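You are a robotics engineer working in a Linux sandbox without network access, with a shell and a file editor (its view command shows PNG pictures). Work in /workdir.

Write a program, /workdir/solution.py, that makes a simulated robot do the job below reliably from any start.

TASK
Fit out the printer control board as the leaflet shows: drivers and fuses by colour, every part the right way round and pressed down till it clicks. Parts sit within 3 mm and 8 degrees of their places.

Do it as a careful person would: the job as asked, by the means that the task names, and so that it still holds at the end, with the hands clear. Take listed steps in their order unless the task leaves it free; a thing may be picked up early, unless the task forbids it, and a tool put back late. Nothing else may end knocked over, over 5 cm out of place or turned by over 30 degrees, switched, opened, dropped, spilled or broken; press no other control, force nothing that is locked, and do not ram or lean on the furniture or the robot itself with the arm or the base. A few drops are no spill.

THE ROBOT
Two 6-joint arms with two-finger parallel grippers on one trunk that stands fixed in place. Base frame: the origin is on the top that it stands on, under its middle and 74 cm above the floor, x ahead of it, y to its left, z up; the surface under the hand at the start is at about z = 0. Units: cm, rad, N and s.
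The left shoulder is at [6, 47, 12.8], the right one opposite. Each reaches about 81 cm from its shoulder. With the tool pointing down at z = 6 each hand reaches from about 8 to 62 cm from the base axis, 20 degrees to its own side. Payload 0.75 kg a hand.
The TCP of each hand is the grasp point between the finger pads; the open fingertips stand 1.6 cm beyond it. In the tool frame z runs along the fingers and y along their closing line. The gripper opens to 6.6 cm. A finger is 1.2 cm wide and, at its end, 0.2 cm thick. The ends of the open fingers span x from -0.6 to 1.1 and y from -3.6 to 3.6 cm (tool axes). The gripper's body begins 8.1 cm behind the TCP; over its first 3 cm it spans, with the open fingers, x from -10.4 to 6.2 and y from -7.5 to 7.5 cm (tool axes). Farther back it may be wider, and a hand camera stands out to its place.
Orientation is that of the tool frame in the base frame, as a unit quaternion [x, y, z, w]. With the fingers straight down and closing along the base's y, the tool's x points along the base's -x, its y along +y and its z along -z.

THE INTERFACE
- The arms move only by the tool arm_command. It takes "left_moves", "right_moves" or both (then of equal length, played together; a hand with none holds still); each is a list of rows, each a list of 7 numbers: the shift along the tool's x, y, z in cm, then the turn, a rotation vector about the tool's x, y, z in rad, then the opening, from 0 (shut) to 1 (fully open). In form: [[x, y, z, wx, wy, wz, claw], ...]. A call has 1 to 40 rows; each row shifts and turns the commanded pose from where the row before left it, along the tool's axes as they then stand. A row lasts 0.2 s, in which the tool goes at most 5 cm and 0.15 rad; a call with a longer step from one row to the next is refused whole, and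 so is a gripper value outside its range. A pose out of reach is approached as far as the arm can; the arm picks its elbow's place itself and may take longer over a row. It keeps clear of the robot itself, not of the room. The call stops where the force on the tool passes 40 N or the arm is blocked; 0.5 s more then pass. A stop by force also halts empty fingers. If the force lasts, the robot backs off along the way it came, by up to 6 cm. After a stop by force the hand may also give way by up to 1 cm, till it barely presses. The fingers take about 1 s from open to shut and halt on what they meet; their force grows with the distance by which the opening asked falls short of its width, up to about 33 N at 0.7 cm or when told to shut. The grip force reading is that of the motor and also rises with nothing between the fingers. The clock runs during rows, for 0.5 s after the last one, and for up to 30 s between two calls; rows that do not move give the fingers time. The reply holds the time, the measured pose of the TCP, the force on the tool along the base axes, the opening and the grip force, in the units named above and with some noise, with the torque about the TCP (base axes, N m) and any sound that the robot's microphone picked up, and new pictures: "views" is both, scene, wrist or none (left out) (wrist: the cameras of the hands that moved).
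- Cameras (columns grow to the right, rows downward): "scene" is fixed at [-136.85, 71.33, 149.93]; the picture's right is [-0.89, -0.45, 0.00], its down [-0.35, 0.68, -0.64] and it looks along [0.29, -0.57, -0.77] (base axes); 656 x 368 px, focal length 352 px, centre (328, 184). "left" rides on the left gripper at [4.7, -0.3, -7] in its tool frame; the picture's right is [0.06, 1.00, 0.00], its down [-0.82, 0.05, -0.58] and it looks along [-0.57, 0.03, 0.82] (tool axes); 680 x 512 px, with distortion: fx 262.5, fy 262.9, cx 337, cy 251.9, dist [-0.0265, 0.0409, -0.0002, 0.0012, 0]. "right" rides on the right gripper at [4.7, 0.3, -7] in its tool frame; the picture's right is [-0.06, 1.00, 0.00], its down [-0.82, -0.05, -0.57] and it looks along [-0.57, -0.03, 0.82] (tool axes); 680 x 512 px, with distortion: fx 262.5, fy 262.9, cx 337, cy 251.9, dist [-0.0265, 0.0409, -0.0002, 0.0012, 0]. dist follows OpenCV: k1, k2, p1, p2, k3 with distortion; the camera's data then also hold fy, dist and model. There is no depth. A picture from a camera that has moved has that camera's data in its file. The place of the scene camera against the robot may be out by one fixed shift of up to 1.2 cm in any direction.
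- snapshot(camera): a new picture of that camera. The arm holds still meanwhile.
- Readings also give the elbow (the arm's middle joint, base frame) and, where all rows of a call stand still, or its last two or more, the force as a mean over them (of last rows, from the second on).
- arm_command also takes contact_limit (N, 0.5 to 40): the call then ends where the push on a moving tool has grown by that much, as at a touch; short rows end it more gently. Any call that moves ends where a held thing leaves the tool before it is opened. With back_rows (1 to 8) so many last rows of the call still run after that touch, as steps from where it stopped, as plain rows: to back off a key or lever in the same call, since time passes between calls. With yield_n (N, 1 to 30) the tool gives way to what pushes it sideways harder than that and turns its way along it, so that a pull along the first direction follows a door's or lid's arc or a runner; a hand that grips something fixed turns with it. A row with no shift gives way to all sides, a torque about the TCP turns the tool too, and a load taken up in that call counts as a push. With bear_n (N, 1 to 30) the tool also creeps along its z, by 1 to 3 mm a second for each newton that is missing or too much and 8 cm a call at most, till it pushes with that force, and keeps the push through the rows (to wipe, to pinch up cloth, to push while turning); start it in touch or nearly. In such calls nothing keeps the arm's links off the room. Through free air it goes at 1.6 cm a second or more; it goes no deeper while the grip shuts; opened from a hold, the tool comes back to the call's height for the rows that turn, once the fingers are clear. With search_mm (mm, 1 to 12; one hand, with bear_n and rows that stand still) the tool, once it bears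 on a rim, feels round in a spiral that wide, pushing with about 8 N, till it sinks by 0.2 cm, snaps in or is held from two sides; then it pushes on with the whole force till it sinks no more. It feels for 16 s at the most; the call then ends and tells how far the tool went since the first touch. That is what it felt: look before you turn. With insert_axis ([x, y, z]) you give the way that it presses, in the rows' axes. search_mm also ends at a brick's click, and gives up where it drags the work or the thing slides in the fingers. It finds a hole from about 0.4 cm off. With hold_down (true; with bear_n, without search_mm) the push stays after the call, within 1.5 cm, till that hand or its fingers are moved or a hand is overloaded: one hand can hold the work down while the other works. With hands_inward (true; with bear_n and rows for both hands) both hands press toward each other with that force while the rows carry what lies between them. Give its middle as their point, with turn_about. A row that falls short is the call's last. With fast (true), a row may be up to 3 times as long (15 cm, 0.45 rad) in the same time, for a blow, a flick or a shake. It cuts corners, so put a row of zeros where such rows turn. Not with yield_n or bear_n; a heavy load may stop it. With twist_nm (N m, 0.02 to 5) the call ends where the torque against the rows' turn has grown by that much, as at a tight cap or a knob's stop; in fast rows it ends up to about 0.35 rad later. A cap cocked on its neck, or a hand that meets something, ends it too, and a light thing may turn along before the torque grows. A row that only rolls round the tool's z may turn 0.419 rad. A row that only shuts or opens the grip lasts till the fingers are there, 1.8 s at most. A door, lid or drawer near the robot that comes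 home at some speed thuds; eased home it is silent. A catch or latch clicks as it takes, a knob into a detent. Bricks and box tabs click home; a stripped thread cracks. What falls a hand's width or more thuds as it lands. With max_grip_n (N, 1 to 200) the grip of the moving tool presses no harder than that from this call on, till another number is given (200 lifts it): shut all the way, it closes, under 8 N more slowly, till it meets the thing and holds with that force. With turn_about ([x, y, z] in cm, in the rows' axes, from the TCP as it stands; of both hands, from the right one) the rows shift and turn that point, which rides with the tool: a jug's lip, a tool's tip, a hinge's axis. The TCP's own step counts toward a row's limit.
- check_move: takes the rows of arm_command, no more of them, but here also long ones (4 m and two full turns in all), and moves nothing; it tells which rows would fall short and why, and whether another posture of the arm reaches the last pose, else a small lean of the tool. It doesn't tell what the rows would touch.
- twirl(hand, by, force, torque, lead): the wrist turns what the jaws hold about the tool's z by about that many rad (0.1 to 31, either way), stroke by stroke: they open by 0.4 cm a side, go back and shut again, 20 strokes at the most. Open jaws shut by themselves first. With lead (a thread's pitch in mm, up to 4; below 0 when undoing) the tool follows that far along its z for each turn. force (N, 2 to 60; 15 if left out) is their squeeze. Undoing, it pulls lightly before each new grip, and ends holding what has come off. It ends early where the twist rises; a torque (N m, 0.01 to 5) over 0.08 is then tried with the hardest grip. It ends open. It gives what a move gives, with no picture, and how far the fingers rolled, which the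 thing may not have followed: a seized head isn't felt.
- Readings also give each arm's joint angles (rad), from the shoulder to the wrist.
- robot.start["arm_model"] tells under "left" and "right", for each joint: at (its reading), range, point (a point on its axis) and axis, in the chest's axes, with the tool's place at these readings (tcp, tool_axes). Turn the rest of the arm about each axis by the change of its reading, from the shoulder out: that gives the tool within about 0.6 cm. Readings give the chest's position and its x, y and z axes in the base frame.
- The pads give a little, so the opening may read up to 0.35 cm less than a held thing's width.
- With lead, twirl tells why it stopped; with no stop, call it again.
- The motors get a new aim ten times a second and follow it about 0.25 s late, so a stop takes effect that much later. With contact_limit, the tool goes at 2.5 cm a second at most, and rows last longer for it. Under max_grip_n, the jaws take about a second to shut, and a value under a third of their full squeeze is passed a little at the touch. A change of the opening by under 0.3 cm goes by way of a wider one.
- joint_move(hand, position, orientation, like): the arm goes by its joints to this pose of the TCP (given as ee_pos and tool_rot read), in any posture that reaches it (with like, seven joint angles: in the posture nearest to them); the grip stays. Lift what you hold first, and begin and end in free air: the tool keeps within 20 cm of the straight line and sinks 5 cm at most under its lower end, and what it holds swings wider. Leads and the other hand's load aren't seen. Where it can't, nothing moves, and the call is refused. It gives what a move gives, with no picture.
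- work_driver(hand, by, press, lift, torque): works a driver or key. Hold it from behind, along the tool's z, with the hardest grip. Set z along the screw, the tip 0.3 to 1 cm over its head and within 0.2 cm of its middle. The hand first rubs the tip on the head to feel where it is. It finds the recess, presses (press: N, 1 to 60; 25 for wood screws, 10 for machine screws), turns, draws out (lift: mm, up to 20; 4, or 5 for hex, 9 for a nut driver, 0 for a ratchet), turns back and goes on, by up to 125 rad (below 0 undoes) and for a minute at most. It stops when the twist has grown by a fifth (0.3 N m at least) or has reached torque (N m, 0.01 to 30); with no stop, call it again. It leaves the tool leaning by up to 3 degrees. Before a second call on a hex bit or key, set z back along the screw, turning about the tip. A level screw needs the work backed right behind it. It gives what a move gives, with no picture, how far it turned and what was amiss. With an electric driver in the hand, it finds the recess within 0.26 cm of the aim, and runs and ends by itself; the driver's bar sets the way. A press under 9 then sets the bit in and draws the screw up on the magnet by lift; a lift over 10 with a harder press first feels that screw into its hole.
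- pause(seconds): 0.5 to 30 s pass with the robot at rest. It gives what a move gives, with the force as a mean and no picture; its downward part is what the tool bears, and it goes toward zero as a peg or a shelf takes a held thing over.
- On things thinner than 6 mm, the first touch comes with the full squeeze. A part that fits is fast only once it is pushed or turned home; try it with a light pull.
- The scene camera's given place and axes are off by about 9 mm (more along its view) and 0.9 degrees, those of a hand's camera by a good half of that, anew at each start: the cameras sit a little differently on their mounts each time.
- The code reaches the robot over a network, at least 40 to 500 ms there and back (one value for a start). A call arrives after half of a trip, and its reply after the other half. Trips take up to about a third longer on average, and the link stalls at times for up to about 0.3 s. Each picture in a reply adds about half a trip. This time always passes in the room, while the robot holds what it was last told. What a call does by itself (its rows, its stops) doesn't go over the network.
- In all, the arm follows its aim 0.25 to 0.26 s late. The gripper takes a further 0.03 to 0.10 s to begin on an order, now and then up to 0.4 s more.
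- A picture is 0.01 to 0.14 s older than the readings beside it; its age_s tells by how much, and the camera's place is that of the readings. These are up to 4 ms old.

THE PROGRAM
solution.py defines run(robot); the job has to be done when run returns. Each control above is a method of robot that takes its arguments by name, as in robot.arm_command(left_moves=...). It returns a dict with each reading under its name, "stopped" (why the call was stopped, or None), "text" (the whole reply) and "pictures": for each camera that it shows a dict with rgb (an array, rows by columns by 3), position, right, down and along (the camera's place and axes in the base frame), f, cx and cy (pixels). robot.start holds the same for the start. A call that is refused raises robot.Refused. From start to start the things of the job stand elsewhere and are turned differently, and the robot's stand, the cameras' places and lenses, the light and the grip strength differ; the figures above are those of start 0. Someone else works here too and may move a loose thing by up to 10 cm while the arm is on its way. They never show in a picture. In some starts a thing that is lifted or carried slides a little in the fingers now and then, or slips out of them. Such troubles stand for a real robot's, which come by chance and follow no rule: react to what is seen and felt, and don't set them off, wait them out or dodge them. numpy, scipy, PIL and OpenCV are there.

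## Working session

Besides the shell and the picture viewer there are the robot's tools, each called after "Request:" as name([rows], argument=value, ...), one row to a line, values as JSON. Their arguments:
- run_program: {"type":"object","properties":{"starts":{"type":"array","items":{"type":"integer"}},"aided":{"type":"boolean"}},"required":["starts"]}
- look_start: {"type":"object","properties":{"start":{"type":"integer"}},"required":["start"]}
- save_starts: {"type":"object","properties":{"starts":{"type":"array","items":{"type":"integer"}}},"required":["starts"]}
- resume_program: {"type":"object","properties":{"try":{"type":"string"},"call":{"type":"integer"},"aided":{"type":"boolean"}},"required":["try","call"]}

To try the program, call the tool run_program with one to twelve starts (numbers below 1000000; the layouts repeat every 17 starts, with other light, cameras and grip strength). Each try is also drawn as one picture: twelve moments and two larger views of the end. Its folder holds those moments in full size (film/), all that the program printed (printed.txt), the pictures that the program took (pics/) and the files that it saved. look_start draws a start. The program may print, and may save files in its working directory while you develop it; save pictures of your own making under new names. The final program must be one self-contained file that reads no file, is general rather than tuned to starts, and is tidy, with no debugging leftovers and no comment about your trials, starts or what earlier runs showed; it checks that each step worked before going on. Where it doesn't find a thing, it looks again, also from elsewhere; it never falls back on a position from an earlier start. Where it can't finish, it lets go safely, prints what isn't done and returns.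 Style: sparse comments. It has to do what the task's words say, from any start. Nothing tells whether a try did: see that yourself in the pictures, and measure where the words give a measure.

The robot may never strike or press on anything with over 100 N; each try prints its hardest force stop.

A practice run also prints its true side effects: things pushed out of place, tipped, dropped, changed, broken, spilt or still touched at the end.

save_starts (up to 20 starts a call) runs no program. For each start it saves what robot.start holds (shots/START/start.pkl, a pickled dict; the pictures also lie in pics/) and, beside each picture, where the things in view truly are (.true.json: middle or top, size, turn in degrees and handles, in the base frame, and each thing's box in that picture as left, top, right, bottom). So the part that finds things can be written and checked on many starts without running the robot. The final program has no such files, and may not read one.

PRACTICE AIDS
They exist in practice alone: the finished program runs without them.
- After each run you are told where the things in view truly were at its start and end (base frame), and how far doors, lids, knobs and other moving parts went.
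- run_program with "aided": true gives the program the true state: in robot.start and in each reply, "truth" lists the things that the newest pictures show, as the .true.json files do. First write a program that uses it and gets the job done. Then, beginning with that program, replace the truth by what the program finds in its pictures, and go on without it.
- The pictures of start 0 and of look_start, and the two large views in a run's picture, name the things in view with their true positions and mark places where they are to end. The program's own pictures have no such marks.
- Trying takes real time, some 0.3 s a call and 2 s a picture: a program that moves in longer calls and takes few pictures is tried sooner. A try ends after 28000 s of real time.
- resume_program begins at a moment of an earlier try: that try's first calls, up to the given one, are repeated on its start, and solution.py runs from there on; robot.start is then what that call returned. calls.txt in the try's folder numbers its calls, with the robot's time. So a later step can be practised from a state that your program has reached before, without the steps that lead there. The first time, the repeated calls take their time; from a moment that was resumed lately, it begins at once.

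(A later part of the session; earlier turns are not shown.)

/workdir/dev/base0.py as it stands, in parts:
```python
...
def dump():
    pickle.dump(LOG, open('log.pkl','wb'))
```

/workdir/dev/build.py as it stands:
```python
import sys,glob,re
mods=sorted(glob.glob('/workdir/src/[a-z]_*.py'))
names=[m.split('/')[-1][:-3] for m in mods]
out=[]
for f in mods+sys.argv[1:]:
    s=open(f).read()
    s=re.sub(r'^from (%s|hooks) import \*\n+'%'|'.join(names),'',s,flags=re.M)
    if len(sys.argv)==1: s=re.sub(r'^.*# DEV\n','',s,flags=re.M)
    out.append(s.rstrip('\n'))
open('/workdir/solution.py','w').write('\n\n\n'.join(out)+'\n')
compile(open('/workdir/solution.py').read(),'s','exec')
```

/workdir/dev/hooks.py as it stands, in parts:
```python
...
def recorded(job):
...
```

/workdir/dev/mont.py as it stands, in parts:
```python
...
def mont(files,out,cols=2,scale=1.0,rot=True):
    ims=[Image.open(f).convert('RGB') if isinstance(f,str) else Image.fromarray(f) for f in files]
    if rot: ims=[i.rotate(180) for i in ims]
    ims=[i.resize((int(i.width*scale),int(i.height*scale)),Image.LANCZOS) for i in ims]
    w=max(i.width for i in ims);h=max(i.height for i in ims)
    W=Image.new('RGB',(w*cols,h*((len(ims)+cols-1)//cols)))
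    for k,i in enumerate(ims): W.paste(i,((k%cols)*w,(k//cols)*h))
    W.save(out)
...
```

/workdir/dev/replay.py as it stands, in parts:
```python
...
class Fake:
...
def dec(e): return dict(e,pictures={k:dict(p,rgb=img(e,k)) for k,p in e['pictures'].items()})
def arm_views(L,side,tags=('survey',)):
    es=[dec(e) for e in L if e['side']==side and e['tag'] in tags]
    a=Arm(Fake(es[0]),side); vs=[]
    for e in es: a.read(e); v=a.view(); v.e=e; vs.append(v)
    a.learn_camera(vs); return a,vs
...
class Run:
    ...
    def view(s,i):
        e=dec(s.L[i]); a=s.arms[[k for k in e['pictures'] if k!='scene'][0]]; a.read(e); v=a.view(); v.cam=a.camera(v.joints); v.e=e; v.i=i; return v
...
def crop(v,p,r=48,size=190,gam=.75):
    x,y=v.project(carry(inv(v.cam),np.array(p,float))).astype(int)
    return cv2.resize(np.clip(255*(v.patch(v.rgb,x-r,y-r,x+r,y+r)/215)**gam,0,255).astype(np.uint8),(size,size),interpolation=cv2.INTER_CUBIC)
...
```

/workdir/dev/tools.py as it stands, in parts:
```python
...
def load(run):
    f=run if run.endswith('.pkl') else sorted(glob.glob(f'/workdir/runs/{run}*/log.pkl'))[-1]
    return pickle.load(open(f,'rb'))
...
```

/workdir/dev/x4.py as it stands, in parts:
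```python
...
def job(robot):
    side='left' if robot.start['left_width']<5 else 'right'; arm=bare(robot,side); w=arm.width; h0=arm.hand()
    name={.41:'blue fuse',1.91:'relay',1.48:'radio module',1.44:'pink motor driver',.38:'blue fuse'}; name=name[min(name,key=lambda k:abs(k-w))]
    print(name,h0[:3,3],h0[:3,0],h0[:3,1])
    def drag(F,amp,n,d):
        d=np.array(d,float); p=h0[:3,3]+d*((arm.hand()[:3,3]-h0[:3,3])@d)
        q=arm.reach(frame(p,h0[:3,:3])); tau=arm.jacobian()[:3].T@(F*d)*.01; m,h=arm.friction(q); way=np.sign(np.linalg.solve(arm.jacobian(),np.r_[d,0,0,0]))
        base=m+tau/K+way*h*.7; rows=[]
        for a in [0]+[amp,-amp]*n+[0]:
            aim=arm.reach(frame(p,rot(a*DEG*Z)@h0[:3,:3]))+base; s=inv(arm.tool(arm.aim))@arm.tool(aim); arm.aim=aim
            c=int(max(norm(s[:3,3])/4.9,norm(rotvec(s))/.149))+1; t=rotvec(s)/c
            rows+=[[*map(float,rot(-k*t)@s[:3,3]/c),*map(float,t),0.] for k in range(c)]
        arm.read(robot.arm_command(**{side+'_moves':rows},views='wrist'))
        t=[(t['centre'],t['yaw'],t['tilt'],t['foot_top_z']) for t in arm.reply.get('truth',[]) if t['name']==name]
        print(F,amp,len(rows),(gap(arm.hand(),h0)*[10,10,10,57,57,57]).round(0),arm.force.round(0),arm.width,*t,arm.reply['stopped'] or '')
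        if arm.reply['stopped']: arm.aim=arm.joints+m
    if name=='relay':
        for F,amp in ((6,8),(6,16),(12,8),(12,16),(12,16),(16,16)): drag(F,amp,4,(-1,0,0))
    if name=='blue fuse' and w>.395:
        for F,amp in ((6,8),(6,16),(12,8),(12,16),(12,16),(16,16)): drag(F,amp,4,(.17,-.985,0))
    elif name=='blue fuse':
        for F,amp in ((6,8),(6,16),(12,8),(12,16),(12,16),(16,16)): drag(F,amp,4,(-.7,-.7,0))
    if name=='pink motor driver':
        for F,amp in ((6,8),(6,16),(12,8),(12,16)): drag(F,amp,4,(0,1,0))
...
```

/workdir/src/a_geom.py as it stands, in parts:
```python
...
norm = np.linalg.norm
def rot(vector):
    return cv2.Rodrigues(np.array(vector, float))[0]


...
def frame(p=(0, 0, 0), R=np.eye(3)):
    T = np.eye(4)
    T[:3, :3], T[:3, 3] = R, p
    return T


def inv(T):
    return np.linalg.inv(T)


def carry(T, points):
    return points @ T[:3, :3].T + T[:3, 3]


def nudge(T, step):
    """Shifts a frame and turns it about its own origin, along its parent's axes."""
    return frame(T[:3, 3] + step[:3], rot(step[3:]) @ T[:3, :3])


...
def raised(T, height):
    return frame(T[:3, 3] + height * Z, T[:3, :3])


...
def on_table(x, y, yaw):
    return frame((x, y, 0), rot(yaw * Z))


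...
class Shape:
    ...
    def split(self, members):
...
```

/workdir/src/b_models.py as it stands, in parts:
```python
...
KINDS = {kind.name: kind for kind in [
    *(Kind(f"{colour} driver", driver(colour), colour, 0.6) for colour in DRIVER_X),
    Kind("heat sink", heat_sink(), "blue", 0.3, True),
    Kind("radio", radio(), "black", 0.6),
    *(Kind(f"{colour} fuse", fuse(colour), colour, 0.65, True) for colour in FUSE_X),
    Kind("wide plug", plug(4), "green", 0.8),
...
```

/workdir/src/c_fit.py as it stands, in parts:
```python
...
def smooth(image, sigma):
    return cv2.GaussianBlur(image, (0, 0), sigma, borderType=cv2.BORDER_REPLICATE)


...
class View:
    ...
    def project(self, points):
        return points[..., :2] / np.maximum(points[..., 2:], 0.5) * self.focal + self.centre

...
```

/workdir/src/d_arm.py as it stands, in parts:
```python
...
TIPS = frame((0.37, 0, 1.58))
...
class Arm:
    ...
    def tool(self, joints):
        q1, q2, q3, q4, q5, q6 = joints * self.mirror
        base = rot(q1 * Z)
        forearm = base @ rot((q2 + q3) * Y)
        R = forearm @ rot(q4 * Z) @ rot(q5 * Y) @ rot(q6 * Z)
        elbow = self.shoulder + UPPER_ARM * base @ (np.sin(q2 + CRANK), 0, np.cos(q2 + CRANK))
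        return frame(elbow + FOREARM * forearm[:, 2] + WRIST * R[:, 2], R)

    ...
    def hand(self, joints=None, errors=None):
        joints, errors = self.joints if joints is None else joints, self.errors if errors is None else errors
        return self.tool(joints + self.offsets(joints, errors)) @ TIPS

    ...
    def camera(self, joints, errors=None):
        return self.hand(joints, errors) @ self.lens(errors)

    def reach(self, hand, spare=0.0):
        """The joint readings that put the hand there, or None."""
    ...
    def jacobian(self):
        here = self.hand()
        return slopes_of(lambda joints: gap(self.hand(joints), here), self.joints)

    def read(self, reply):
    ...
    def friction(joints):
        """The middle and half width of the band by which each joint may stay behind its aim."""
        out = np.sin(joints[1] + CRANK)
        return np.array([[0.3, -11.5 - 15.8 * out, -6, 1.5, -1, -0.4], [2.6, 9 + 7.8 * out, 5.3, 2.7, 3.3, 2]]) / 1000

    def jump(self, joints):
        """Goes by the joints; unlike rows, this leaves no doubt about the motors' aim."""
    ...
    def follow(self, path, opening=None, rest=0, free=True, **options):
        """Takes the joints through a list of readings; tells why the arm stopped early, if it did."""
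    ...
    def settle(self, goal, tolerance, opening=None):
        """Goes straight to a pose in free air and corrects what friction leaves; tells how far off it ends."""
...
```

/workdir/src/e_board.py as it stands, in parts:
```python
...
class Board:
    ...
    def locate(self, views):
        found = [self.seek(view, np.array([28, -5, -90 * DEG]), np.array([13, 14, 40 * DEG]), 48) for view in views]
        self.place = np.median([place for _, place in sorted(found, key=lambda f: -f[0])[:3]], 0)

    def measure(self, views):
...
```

Request:
resume_program(try="013_start5", call=44, aided=true)

```text
start 5: the program ran to its end; ended at 142 s after 6 calls; force stops 0; side effects: none; picture: runs/018_start5/film.png
truly, at the start (base frame, cm): purple motor driver middle [26.0, 18.3, 1.2], turned -49.0 degrees; yellow motor driver middle [43.7, 16.7, 0.6], turned -1.0 degrees; pink motor driver middle [30.3, 9.8, 0.6], turned 19.0 degrees; blue fuse middle [26.7, -9.6, 1.7], turned 115.0 degrees; wide terminal plug middle [45.9, -22.6, 1.2], turned -45.0 degrees; narrow terminal plug middle [26.7, -38.3, 1.2], turned -48.0 degrees; relay middle [22.7, -6.1, 2.1], turned 167.0 degrees; radio module middle [28.7, 0.6, 1.5], turned -30.0 degrees; memory card middle [19.3, 20.0, 2.2], turned -86.0 degrees; heat sink middle [45.6, -7.4, 0.8], turned -71.0 degrees; heat sink middle [42.0, 2.2, 0.8], turned -11.0 degrees; heat sink middle [38.6, -6.4, 0.8], turned -19.0 degrees; driver holder middle [25.1, 17.8, 0.9], turned -86.0 degrees; fuse holder middle [31.7, -23.3, 0.7], turned -90.0 degrees; drive yoke middle [24.7, 29.8, 1.2], turned -90.0 degrees; retaining cap middle [38.2, 30.5, 0.8], turned -90.0 degrees
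truly, at the end (base frame, cm): purple motor driver middle [26.0, 18.3, 1.2], turned -49.0 degrees; red motor driver middle [46.4, 1.1, 0.6], turned 74.0 degrees; yellow motor driver middle [43.7, 16.7, 0.6], turned -1.0 degrees; pink motor driver middle [30.3, 9.8, 0.6], turned 19.0 degrees; red fuse middle [12.3, -18.1, 0.3], turned -125.0 degrees; blue fuse middle [26.4, -9.9, 1.7], turned 116.0 degrees; wide terminal plug middle [45.9, -22.6, 1.2], turned -45.0 degrees; narrow terminal plug middle [26.7, -38.3, 1.2], turned -48.0 degrees; radio module middle [28.7, 0.6, 1.5], turned -30.0 degrees; memory stick middle [19.7, 14.6, 2.9], turned -86.0 degrees; heat sink middle [45.6, -7.4, 0.8], turned -71.0 degrees; heat sink middle [42.0, 2.2, 0.8], turned -11.0 degrees; heat sink middle [38.6, -6.4, 0.8], turned -19.0 degrees; heat sink middle [17.3, -10.7, 0.8], turned 116.0 degrees; large gear middle [24.2, 38.0, 0.8], turned -90.0 degrees; small gear middle [30.7, 39.5, 0.8], turned -90.0 degrees
relay [23.18 -6.94  2.38] [-0.97  0.23 -0.02] [ 0.23  0.97 -0.02]
6 8 17 [-4.  0.  0. -0.  1. -1.] [ 3. -5. -8.] 1.9 ([22.7, -6.1, 2.1], 167.0, 1, [0.7, 3.6]) 
6 16 33 [-22.  11.   4.   1.   1.   2.] [-1. -4. -0.] 0.0 ([22.6, -6.1, 2.1], 168.0, 1, [0.7, 3.6]) stopped in row 19 (right hand): the held thing left the tool; the commanded pose is now the measured one
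12 8 17 [-58.   8.  -4.  -0.   2.   3.] [ 2.  8. -5.] 0.0 ([22.6, -6.1, 2.1], 168.0, 1, [0.7, 3.6]) 
12 16 33 [-94.   4.  -2.  -1.   2.   3.] [ 1.  7. -2.] 0.0 ([22.6, -6.1, 2.1], 168.0, 1, [0.7, 3.6]) 
12 16 33 [-131.    2.   -3.   -0.    2.    3.] [ 1. 13. -2.] 0.0 
16 16 33 [-177.   -0.   -2.   -1.    2.    4.] [ 0.  3. -4.] 0.0 
calls 7 pics 6 real 29 cpu 0
```

Request:
resume_program(try="013_start2", call=33, aided=true)

```text
start 2: the program ran to its end; ended at 128 s after 6 calls; force stops 1, the hardest at 40 N; side effects: pb fuse2 is still touched; picture: runs/019_start2/film.png
truly, at the start (base frame, cm): purple motor driver middle [24.4, 25.9, 0.6], turned 135.0 degrees; red motor driver middle [38.0, 2.2, 0.6], turned 167.0 degrees; yellow motor driver middle [38.5, 17.6, 0.6], turned 25.0 degrees; pink motor driver middle [26.3, 13.6, 1.2], turned -90.0 degrees; brown fuse middle [25.2, -17.1, 0.9], turned -69.0 degrees; blue fuse middle [25.3, -0.7, 1.7], turned 62.0 degrees; wide terminal plug middle [39.3, -2.1, 1.2], turned -51.0 degrees; relay middle [36.3, -7.2, 1.5], turned 19.0 degrees; radio module middle [26.0, -35.9, 0.8], turned 77.0 degrees; heat sink middle [41.1, 11.2, 0.8], turned 42.0 degrees; heat sink middle [30.7, -32.3, 0.8], turned -65.0 degrees; heat sink middle [33.8, 3.7, 0.8], turned -112.0 degrees; driver holder middle [26.7, 16.0, 0.9], turned -90.0 degrees; leaflet middle [53.9, -13.8, 13.3], turned -88.0 degrees; fuse holder middle [29.2, -22.3, 0.7], turned -91.0 degrees; retaining cap middle [33.2, 30.5, 0.8], turned -90.0 degrees
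truly, at the end (base frame, cm): purple motor driver middle [24.4, 25.9, 0.6], turned 135.0 degrees; red motor driver middle [38.0, 2.2, 0.6], turned 167.0 degrees; yellow motor driver middle [38.5, 17.6, 0.6], turned 25.0 degrees; pink motor driver middle [26.3, 13.6, 1.2], turned -90.0 degrees; blue fuse middle [26.1, -4.3, 1.7], turned 63.0 degrees; wide terminal plug middle [39.3, -2.1, 1.2], turned -51.0 degrees; relay middle [36.3, -7.2, 1.5], turned 19.0 degrees; radio module middle [26.0, -35.9, 0.8], turned 77.0 degrees; heat sink middle [41.1, 11.2, 0.8], turned 42.0 degrees; heat sink middle [30.7, -32.3, 0.8], turned -65.0 degrees; heat sink middle [33.8, 3.7, 0.8], turned -112.0 degrees; fuse holder middle [29.2, -22.3, 0.7], turned -91.0 degrees; driver holder middle [26.7, 16.0, 0.9], turned -90.0 degrees; idler gear middle [26.4, 32.5, 0.8], turned -90.0 degrees; small gear middle [25.7, 39.5, 0.8], turned -90.0 degrees; large gear middle [19.2, 38.0, 0.8], turned -90.0 degrees
blue fuse [25.56 -1.5   2.09] [-0.88  0.45 -0.16] [ 0.46  0.88 -0.08]
6 8 17 [-0. -5.  0. -1.  1. -1.] [ 0. 13. 10.] 0.43 ([25.2, -1.2, 1.7], 60.0, 3, [0.7, 2.6]) 
6 16 33 [ -1. -13.   0.  -1.   1.  -2.] [-0. 10. 12.] 0.43 ([25.2, -2.0, 1.7], 60.0, 3, [0.7, 2.6]) 
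12 8 17 [ -1. -23.   0.  -2.   1.  -1.] [-4.  9. 12.] 0.43 ([25.1, -3.0, 1.7], 61.0, 4, [0.7, 2.6]) 
12 16 33 [ 11. -36.  -0.  -2.   1.  -2.] [ 2. 16.  9.] 0.43 ([26.3, -4.3, 1.7], 59.0, 3, [0.7, 2.6]) 
12 16 33 [ 11. -36.  -0.   0.  -0.  -2.] [ 8. 33.  2.] 0.39 ([26.2, -4.3, 1.7], 60.0, 1, [0.7, 2.6]) 
16 16 33 [ 10. -37.  -1.   0.  -0.   1.] [ -3. -11.  -4.] 0.39 ([26.1, -4.3, 1.7], 64.0, 2, [0.7, 2.6]) stopped in row 3 (right hand): the force on the tool passed its limit at 40 N (the readings are from after the stop); the commanded pose is now the measured one
calls 7 pics 6 real 41 cpu 0
```

```bash
cd /workdir; cat > tmp/a.py <<'E'
from stiff import *
np.set_printoptions(precision=1)
L0=load('data/013_start5.pkl')
def seq(L,i0,i1,side='right'):
    a=Arm(Fake(L0[0]),side); a.read(L[i0]); cmd=a.tool(a.joints+a.friction(a.joints)[0]+a.friction(a.joints)[1]*(0,1,1,0,0,0))
    for e in L[i0+1:i1]:
        for r in e['args'][side+'_moves']: cmd=cmd@frame(r[:3],rot(r[3:6]))
        a.read(e); aim=a.reach(cmd@TIPS,-1); J=a.jacobian()[:3]*.01
        print((aim-a.joints)*1000,(-J.T@a.force).round(1),a.force,a.joints.round(2).tolist(),cmd[:3,3]-e[side+'_ee_pos'],e['time_s'],e['text'].split(']]')[-1].strip()[:200],[k for k in e if not k.startswith(('left','right','chest'))][7:])
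    print()
seq(load('019_start2'),0,7);seq(load('018_start5'),0,3)
print(load('019_start2')[4]['text'])
E
./py tmp/a.py
```

```text
[-19.  -32.5   2.8 -14.  -11.  -16.7] [-2.5  6.4  6.6 -0.5  2.5 -0. ] [ 0.2 13.4 10.4] [1.22, 0.66, 1.24, -0.15, 1.37, 1.76] [ 1.3 -0.1  1.5] 101.3  ['real']
[-20.5 -26.6  -8.2 -12.5 -10.2 -21.3] [-2.1  6.8  6.1 -0.4  1.8 -0. ] [-0.2 10.5 11.9] [1.21, 0.64, 1.28, -0.15, 1.36, 1.76] [1.4 0.1 1.5] 108.5  ['real']
[-44.9 -22.2  -8.1 -17.8  -4.1 -15.2] [-3.6  6.2  5.1 -1.1  1.1 -0. ] [-4.3  8.8 11.6] [1.21, 0.61, 1.32, -0.16, 1.35, 1.75] [ 2.4 -0.6  1.3] 112.6  ['real']
[-22.  -24.7  -4.3 -16.1   0.9 -16.6] [-2.4  5.9  7.2 -0.4  3.  -0. ] [ 2.  15.6  9.1] [1.18, 0.59, 1.37, -0.16, 1.32, 1.75] [ 1.3 -0.3  1.3] 119.8  ['real']
[-39.8 -35.9  19.4 -18.4  24.6 -22.7] [-3.4  4.4 11.4 -0.6  7.1 -0.1] [ 7.9 32.6  1.8] [1.18, 0.56, 1.42, -0.16, 1.26, 1.74] [ 1.7 -1.7  1.3] 127.0  ['real']
[-59.9 -28.7  11.7 -14.6  47.4  21.8] [ 0.9 -3.  -4.7 -0.  -2.3  0. ] [ -3.2 -10.8  -3.8] [1.18, 0.55, 1.43, -0.17, 1.25, 1.7] [ 2.3 -2.4  1.2] 128.1 stops so far: 1, the hardest at 40 N
stopped in row 3 (right hand): the force on the tool passed its limit at 40 N (the readings are from after the stop); the commanded pose is now the measured one ['call', 'args', 'real']

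[ 31.9 -28.6   0.5   7.7  -3.8 -18.3] [ 2.1 -4.  -3.4  0.9 -0.7  0. ] [ 3.1 -5.1 -8.4] [1.17, 0.41, 1.64, -0.01, 1.11, 1.43] [-1.3  0.9  1.2] 112.2  ['real']
[ -2.9 -29.   14.8   2.2  -4.4   7. ] [ 0.1 -0.7 -1.7  0.  -1.   0. ] [-1.4 -4.2 -0.5] [1.22, 0.41, 1.63, -0.01, 1.11, 1.41] [ 0.  -0.2  0.9] 116.6 stopped in row 19 (right hand): the held thing left the tool; the commanded pose is now the measured one ['args', 'real']

time_s: 119.8
left_ee_pos: [26.45, 35.73, 21.62]
left_tool_rot: [0.507, 0.862, -0.006, 0.002]
left_force: [1.6, -1.8, -0.3]
left_ft_torque: [0.0, -0.06, 0.04]
left_width: 6.61
left_gripper_force: 0.1
left_joint angles: [0.494, -0.415, 0.0, 2.023, 0.012, 1.532, -0.571]
left_elbow: [-0.04, 50.08, 42.6]
right_ee_pos: [26.86, -5.0, 3.66]
right_tool_rot: [0.255, 0.962, -0.074, 0.069]
right_force: [2.0, 15.6, 9.1]
right_ft_torque: [-0.17, 0.28, -0.19]
right_width: 0.43
right_gripper_force: 32.4
right_joint angles: [1.176, 0.585, 0.0, 1.372, -0.161, 1.318, 1.745]
right_elbow: [14.15, -26.92, 34.44]
right joints allow a turn about the tool's z of: [1.222, -4.712]
chest position: [-0.01, 0.0, 12.78]
chest axes: [[1.0, 0.0, 0.0001], [0.0, 1.0, 0.0], [-0.0001, 0.0, 1.0]]
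```

```bash
cd /workdir; cat > tmp/mk.py <<'E'
s=open('dev/x4.py').read()
a=s.index("    if name=='relay':")
s=s[:a]+'''    arm.follow([],3.2,rest=1,free=False); arm.jump(arm.reach(raised(h0,3.5)))
    h0=nudge(h0,np.r_[0,0,.1,0,0,np.pi/2]); arm.jump(arm.reach(raised(h0,3.5))); arm.settle(h0,.15); arm.follow([],0,rest=1,free=False); print(arm.width); h0=arm.hand()
    for F,amp in ((12,4),(18,4),(18,8),(24,4),(24,8),(28,4),(32,4)):
        drag(F,amp,5,(-1,0,0))
        if norm(arm.hand()[:3,3]-h0[:3,3])>1.5: break
run=recorded(job)
'''
open('dev/x4.py','w').write(s)
E
./py tmp/mk.py; ./py dev/build.py dev/hooks.py dev/x4.py
cat > dev/prep.py <<'E'
from replay import *
from e_board import *
out={}
for f in sorted(glob.glob('data/00[56]_*')):
    n=int(f.split('start')[1][:-4]); L=load(f); (l,lv),(r,rv)=arm_views(L,'left'),arm_views(L,'right'); b=Board([l,r])
    vs=[v for v in lv+rv if abs(v.arm.hand(v.joints)[1,3])<22]; b.locate(vs); k=b.measure(vs)
    out[n]=dict(place=b.place,arms={a.side:dict(errors=a.errors,gain=a.gain,blur=a.blur,mount=a.mount) for a in(l,r)})
    ts=load('data/layouts.pkl')[n%17]; B=on_table(b.place[0]-.4,*b.place[1:]); s=''
    for t in ts:
        p=carry(inv(B),np.array(t['centre']))
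        if abs(p[0])<12.5 and abs(p[1])<8.5 and 'holder' not in t['name']: s+=' | %s (%.1f,%.1f) yaw %d t%d z%.1f'%(t['name'],*p[:2],t['yaw']+90,t['tilt'],t['foot_top_z'][0])
    print(n,k,(b.place*[1,1,57.3]).round(1).tolist(),s,flush=True)
pickle.dump(out,open('data/survey_calib.pkl','wb'))
E
./py dev/prep.py > tmp/prep.txt 2>&1 &
```

```text
(no output)
```

Request:
resume_program(try="013_start5", call=44, aided=true)

```text
start 5: the program ran to its end; ended at 130 s after 9 calls; force stops 0; side effects: pb relay is still touched; picture: runs/020_start5/film.png
truly, at the start (base frame, cm): purple motor driver middle [26.0, 18.3, 1.2], turned -49.0 degrees; yellow motor driver middle [43.7, 16.7, 0.6], turned -1.0 degrees; pink motor driver middle [30.3, 9.8, 0.6], turned 19.0 degrees; blue fuse middle [26.7, -9.6, 1.7], turned 115.0 degrees; wide terminal plug middle [45.9, -22.6, 1.2], turned -45.0 degrees; narrow terminal plug middle [26.7, -38.3, 1.2], turned -48.0 degrees; relay middle [22.7, -6.1, 2.1], turned 167.0 degrees; radio module middle [28.7, 0.6, 1.5], turned -30.0 degrees; memory card middle [19.3, 20.0, 2.2], turned -86.0 degrees; heat sink middle [45.6, -7.4, 0.8], turned -71.0 degrees; heat sink middle [42.0, 2.2, 0.8], turned -11.0 degrees; heat sink middle [38.6, -6.4, 0.8], turned -19.0 degrees; driver holder middle [25.1, 17.8, 0.9], turned -86.0 degrees; fuse holder middle [31.7, -23.3, 0.7], turned -90.0 degrees; drive yoke middle [24.7, 29.8, 1.2], turned -90.0 degrees; retaining cap middle [38.2, 30.5, 0.8], turned -90.0 degrees
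truly, at the end (base frame, cm): purple motor driver middle [26.0, 18.3, 1.2], turned -49.0 degrees; red motor driver middle [46.4, 1.1, 0.6], turned 74.0 degrees; yellow motor driver middle [43.7, 16.7, 0.6], turned -1.0 degrees; pink motor driver middle [30.3, 9.8, 0.6], turned 19.0 degrees; brown fuse middle [18.0, -5.0, 0.3], turned 66.0 degrees; red fuse middle [12.3, -18.1, 0.3], turned -125.0 degrees; blue fuse middle [26.4, -9.9, 1.7], turned 116.0 degrees; wide terminal plug middle [45.9, -22.6, 1.2], turned -45.0 degrees; relay middle [15.0, -4.8, 2.0], turned 174.0 degrees; radio module middle [28.7, 0.6, 1.5], turned -30.0 degrees; memory card middle [19.3, 20.0, 2.2], turned -86.0 degrees; memory stick middle [19.7, 14.6, 2.9], turned -86.0 degrees; heat sink middle [45.6, -7.4, 0.8], turned -71.0 degrees; heat sink middle [42.0, 2.2, 0.8], turned -11.0 degrees; heat sink middle [38.6, -6.4, 0.8], turned -19.0 degrees; heat sink middle [17.3, -10.7, 0.8], turned 116.0 degrees
relay [23.18 -6.94  2.38] [-0.97  0.23 -0.02] [ 0.23  0.97 -0.02]
1.45
12 4 12 [-2. -1. -0. -0. -0. -0.] [12.  4. -9.] 1.44 ([22.6, -6.1, 2.1], 168.0, 2, [0.7, 3.6]) 
18 4 12 [-3. -1. -0. -0.  0. -0.] [19.  5. -6.] 1.45 ([22.4, -6.2, 2.1], 168.0, 3, [0.6, 3.6]) 
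18 8 21 [-7. -2.  0. -0.  0. -1.] [18.  4. -5.] 1.48 ([22.1, -6.2, 2.1], 168.0, 5, [0.6, 3.6]) 
24 4 12 [-77.  13.  -1.  -1.   3.   6.] [ 1.  8. -2.] 1.48 ([15.0, -4.8, 2.0], 174.0, 2, [0.5, 3.5]) 
calls 10 pics 4 real 29 cpu 0
```

```bash
cd /workdir; sleep 120; cat tmp/prep.txt
```

```text
0 2 [28.8, -8.5, -89.8]  | blue fuse (6.8,-1.4) yaw -64 t0 z0.7
1 2 [23.0, -3.5, -90.0]  | pink motor driver (-10.6,-1.2) yaw 167 t0 z0.8
2 2 [24.0, -3.2, -89.7]  | blue fuse (-2.5,1.7) yaw 152 t0 z0.7
3 2 [24.0, -8.7, -90.1]  | wide terminal plug (-3.5,7.9) yaw 254 t14 z-0.1
4 1 [28.7, -3.7, -90.3] 
5 2 [28.6, -3.2, -88.9]  | blue fuse (6.4,-1.6) yaw 205 t0 z0.7 | relay (2.8,-5.6) yaw 257 t1 z0.7 | radio module (-3.8,0.6) yaw 60 t1 z0.7
10 4 [23.4, -3.9, -90.2] 
11 3 [24.7, -3.4, -89.5] 
12 4 [24.2, -3.9, -90.6]  | radio module (3.7,0.5) yaw 35 t1 z0.8
13 3 [24.2, -3.1, -89.4] 
14 2 [23.5, -3.5, -89.6] 
15 3 [28.5, -3.5, -90.4]  | brown fuse (9.9,0.7) yaw 43 t0 z0.7 | blue fuse (7.4,-4.0) yaw -12 t0 z0.7
16 4 [23.1, -3.2, -90.1]  | relay (10.7,-0.4) yaw -69 t2 z0.6
17 4 [29.1, -8.5, -89.8]  | blue fuse (6.8,-1.8) yaw -64 t0 z0.7
6 3 [28.8, -8.4, -89.7]  | pink motor driver (-11.3,1.1) yaw -32 t23 z0.0
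7 4 [23.7, -3.7, -89.9]  | blue fuse (4.0,-3.5) yaw 228 t0 z0.7 | brown fuse (11.6,-7.7) yaw 109 t90 z0.0
8 3 [24.8, -3.8, -90.0]  | pink motor driver (-12.5,2.6) yaw 199 t0 z0.0 | brown fuse (-1.1,2.8) yaw 2 t0 z0.7 | heat sink (-1.2,8.2) yaw 248 t0 z0.0
9 4 [23.7, -3.3, -89.3]  | pink motor driver (-12.2,-1.0) yaw 230 t0 z0.0
```

```bash
cd /workdir; cat >> dev/replay.py <<'E'
NAMES={'motor driver':'driver','wide terminal plug':'wide plug','narrow terminal plug':'narrow plug','radio module':'radio','memory stick':'stick','memory card':'card'}
def kind_of(name):
    for a,b in NAMES.items(): name=name.replace(a,b)
    return KINDS.get(name)
def survey(n):
    L=load(glob.glob('/workdir/data/00[56]_start%d.pkl'%n)[0]); c=load('/workdir/data/survey_calib.pkl')[n]; vs=[]; arms=[]
    for side in('left','right'):
        es=[dec(e) for e in L if e['side']==side and e['tag']=='survey']; a=Arm(Fake(es[0]),side); a.__dict__.update(c['arms'][side]); arms.append(a)
        for e in es: a.read(e); v=a.view(); v.cam=a.camera(v.joints); vs.append(v)
    return arms,vs,c['place'],load('/workdir/data/layouts.pkl')[n%17]
E
cat > tmp/a.py <<'E'
from replay import *
ims=[]
for n in (5,12,6,13,3,9):
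    arms,vs,place,ts=survey(n)
    for name in('radio module','memory card'):
        p=np.array([t for t in ts if t['name']==name][0]['centre'])+(.4,0,0)
        def ok(v):
            x,y=v.project(carry(inv(v.cam),p)).astype(int); return 15<x<665 and 15<y<500 and v.clear[y,x]
        g=sorted(filter(ok,vs),key=lambda v:norm(v.cam[:3,3]-p))[:4]; g+=g[-1:]*(4-len(g))
        ims+=[crop(v,p,36,140) for v in g]
mont(ims,'tmp/m.png',8)
E
./py tmp/a.py
```

```text
(no output)
```

View /workdir/tmp/m.png

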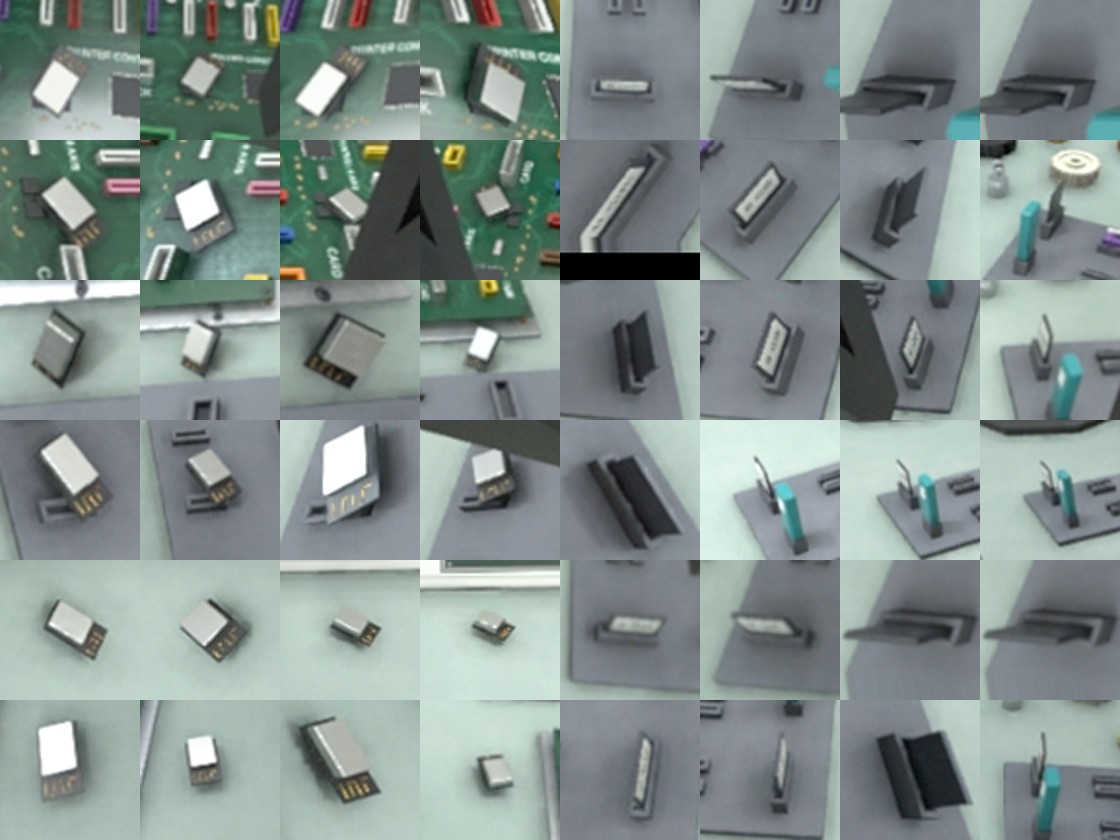

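```bash
cd /workdir; cat > tmp/a.py <<'E'
from replay import *
CELL=.25; GRID=np.dstack(np.meshgrid(np.arange(-6,64,CELL),np.arange(-58,42,CELL)))
def flat(v,h):
    P=carry(inv(v.cam),np.dstack([GRID,0*GRID[...,0]+h])); uv=v.project(P).astype(np.float32)
    return cv2.remap(smooth(v.rgb,.8),uv,None,1),cv2.remap(v.clear,uv,None,0)*(P[...,2]>1)*(v.cam[2,3]/norm(P,axis=2))**4
ims=[]
for n in (0,5,9):
    arms,vs,place,ts=survey(n); F=[flat(v,0) for v in vs]
    W=sum(w for _,w in F)+1e-9; ims.append(np.clip(sum(i*w[...,None]**3 for i,w in F)/(sum(w**3 for _,w in F)[...,None]+1e-12)*1.2,0,255).astype(np.uint8))
    def mat(i):
        r,b=np.log((i[...,::2]+1)/(i[...,1:2]+1)).transpose(2,0,1); return (abs(r+.133)<.065)&(abs(b+.064)<.055)&(i[...,1]>70)&(i[...,1]<215)
    def grey(i):
        r,b=np.log((i[...,::2]+1)/(i[...,1:2]+1)).transpose(2,0,1); return (abs(r+.02)<.07)&(abs(b-.11)<.07)&(i[...,1]>40)&(i[...,1]<140)
    def white(i): return (i.min(2)>110)&(i.min(2)>.93*i.max(2))
    ims.append((np.dstack([sum(f(i)*w for i,w in F)/W for f in(white,mat,grey)])*255).astype(np.uint8))
ims=[np.ascontiguousarray(i.transpose(1,0,2)) for i in ims]
mont(ims,'tmp/m.png',2,1.5)
E
./py tmp/a.py
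```

```text
(no output)
```

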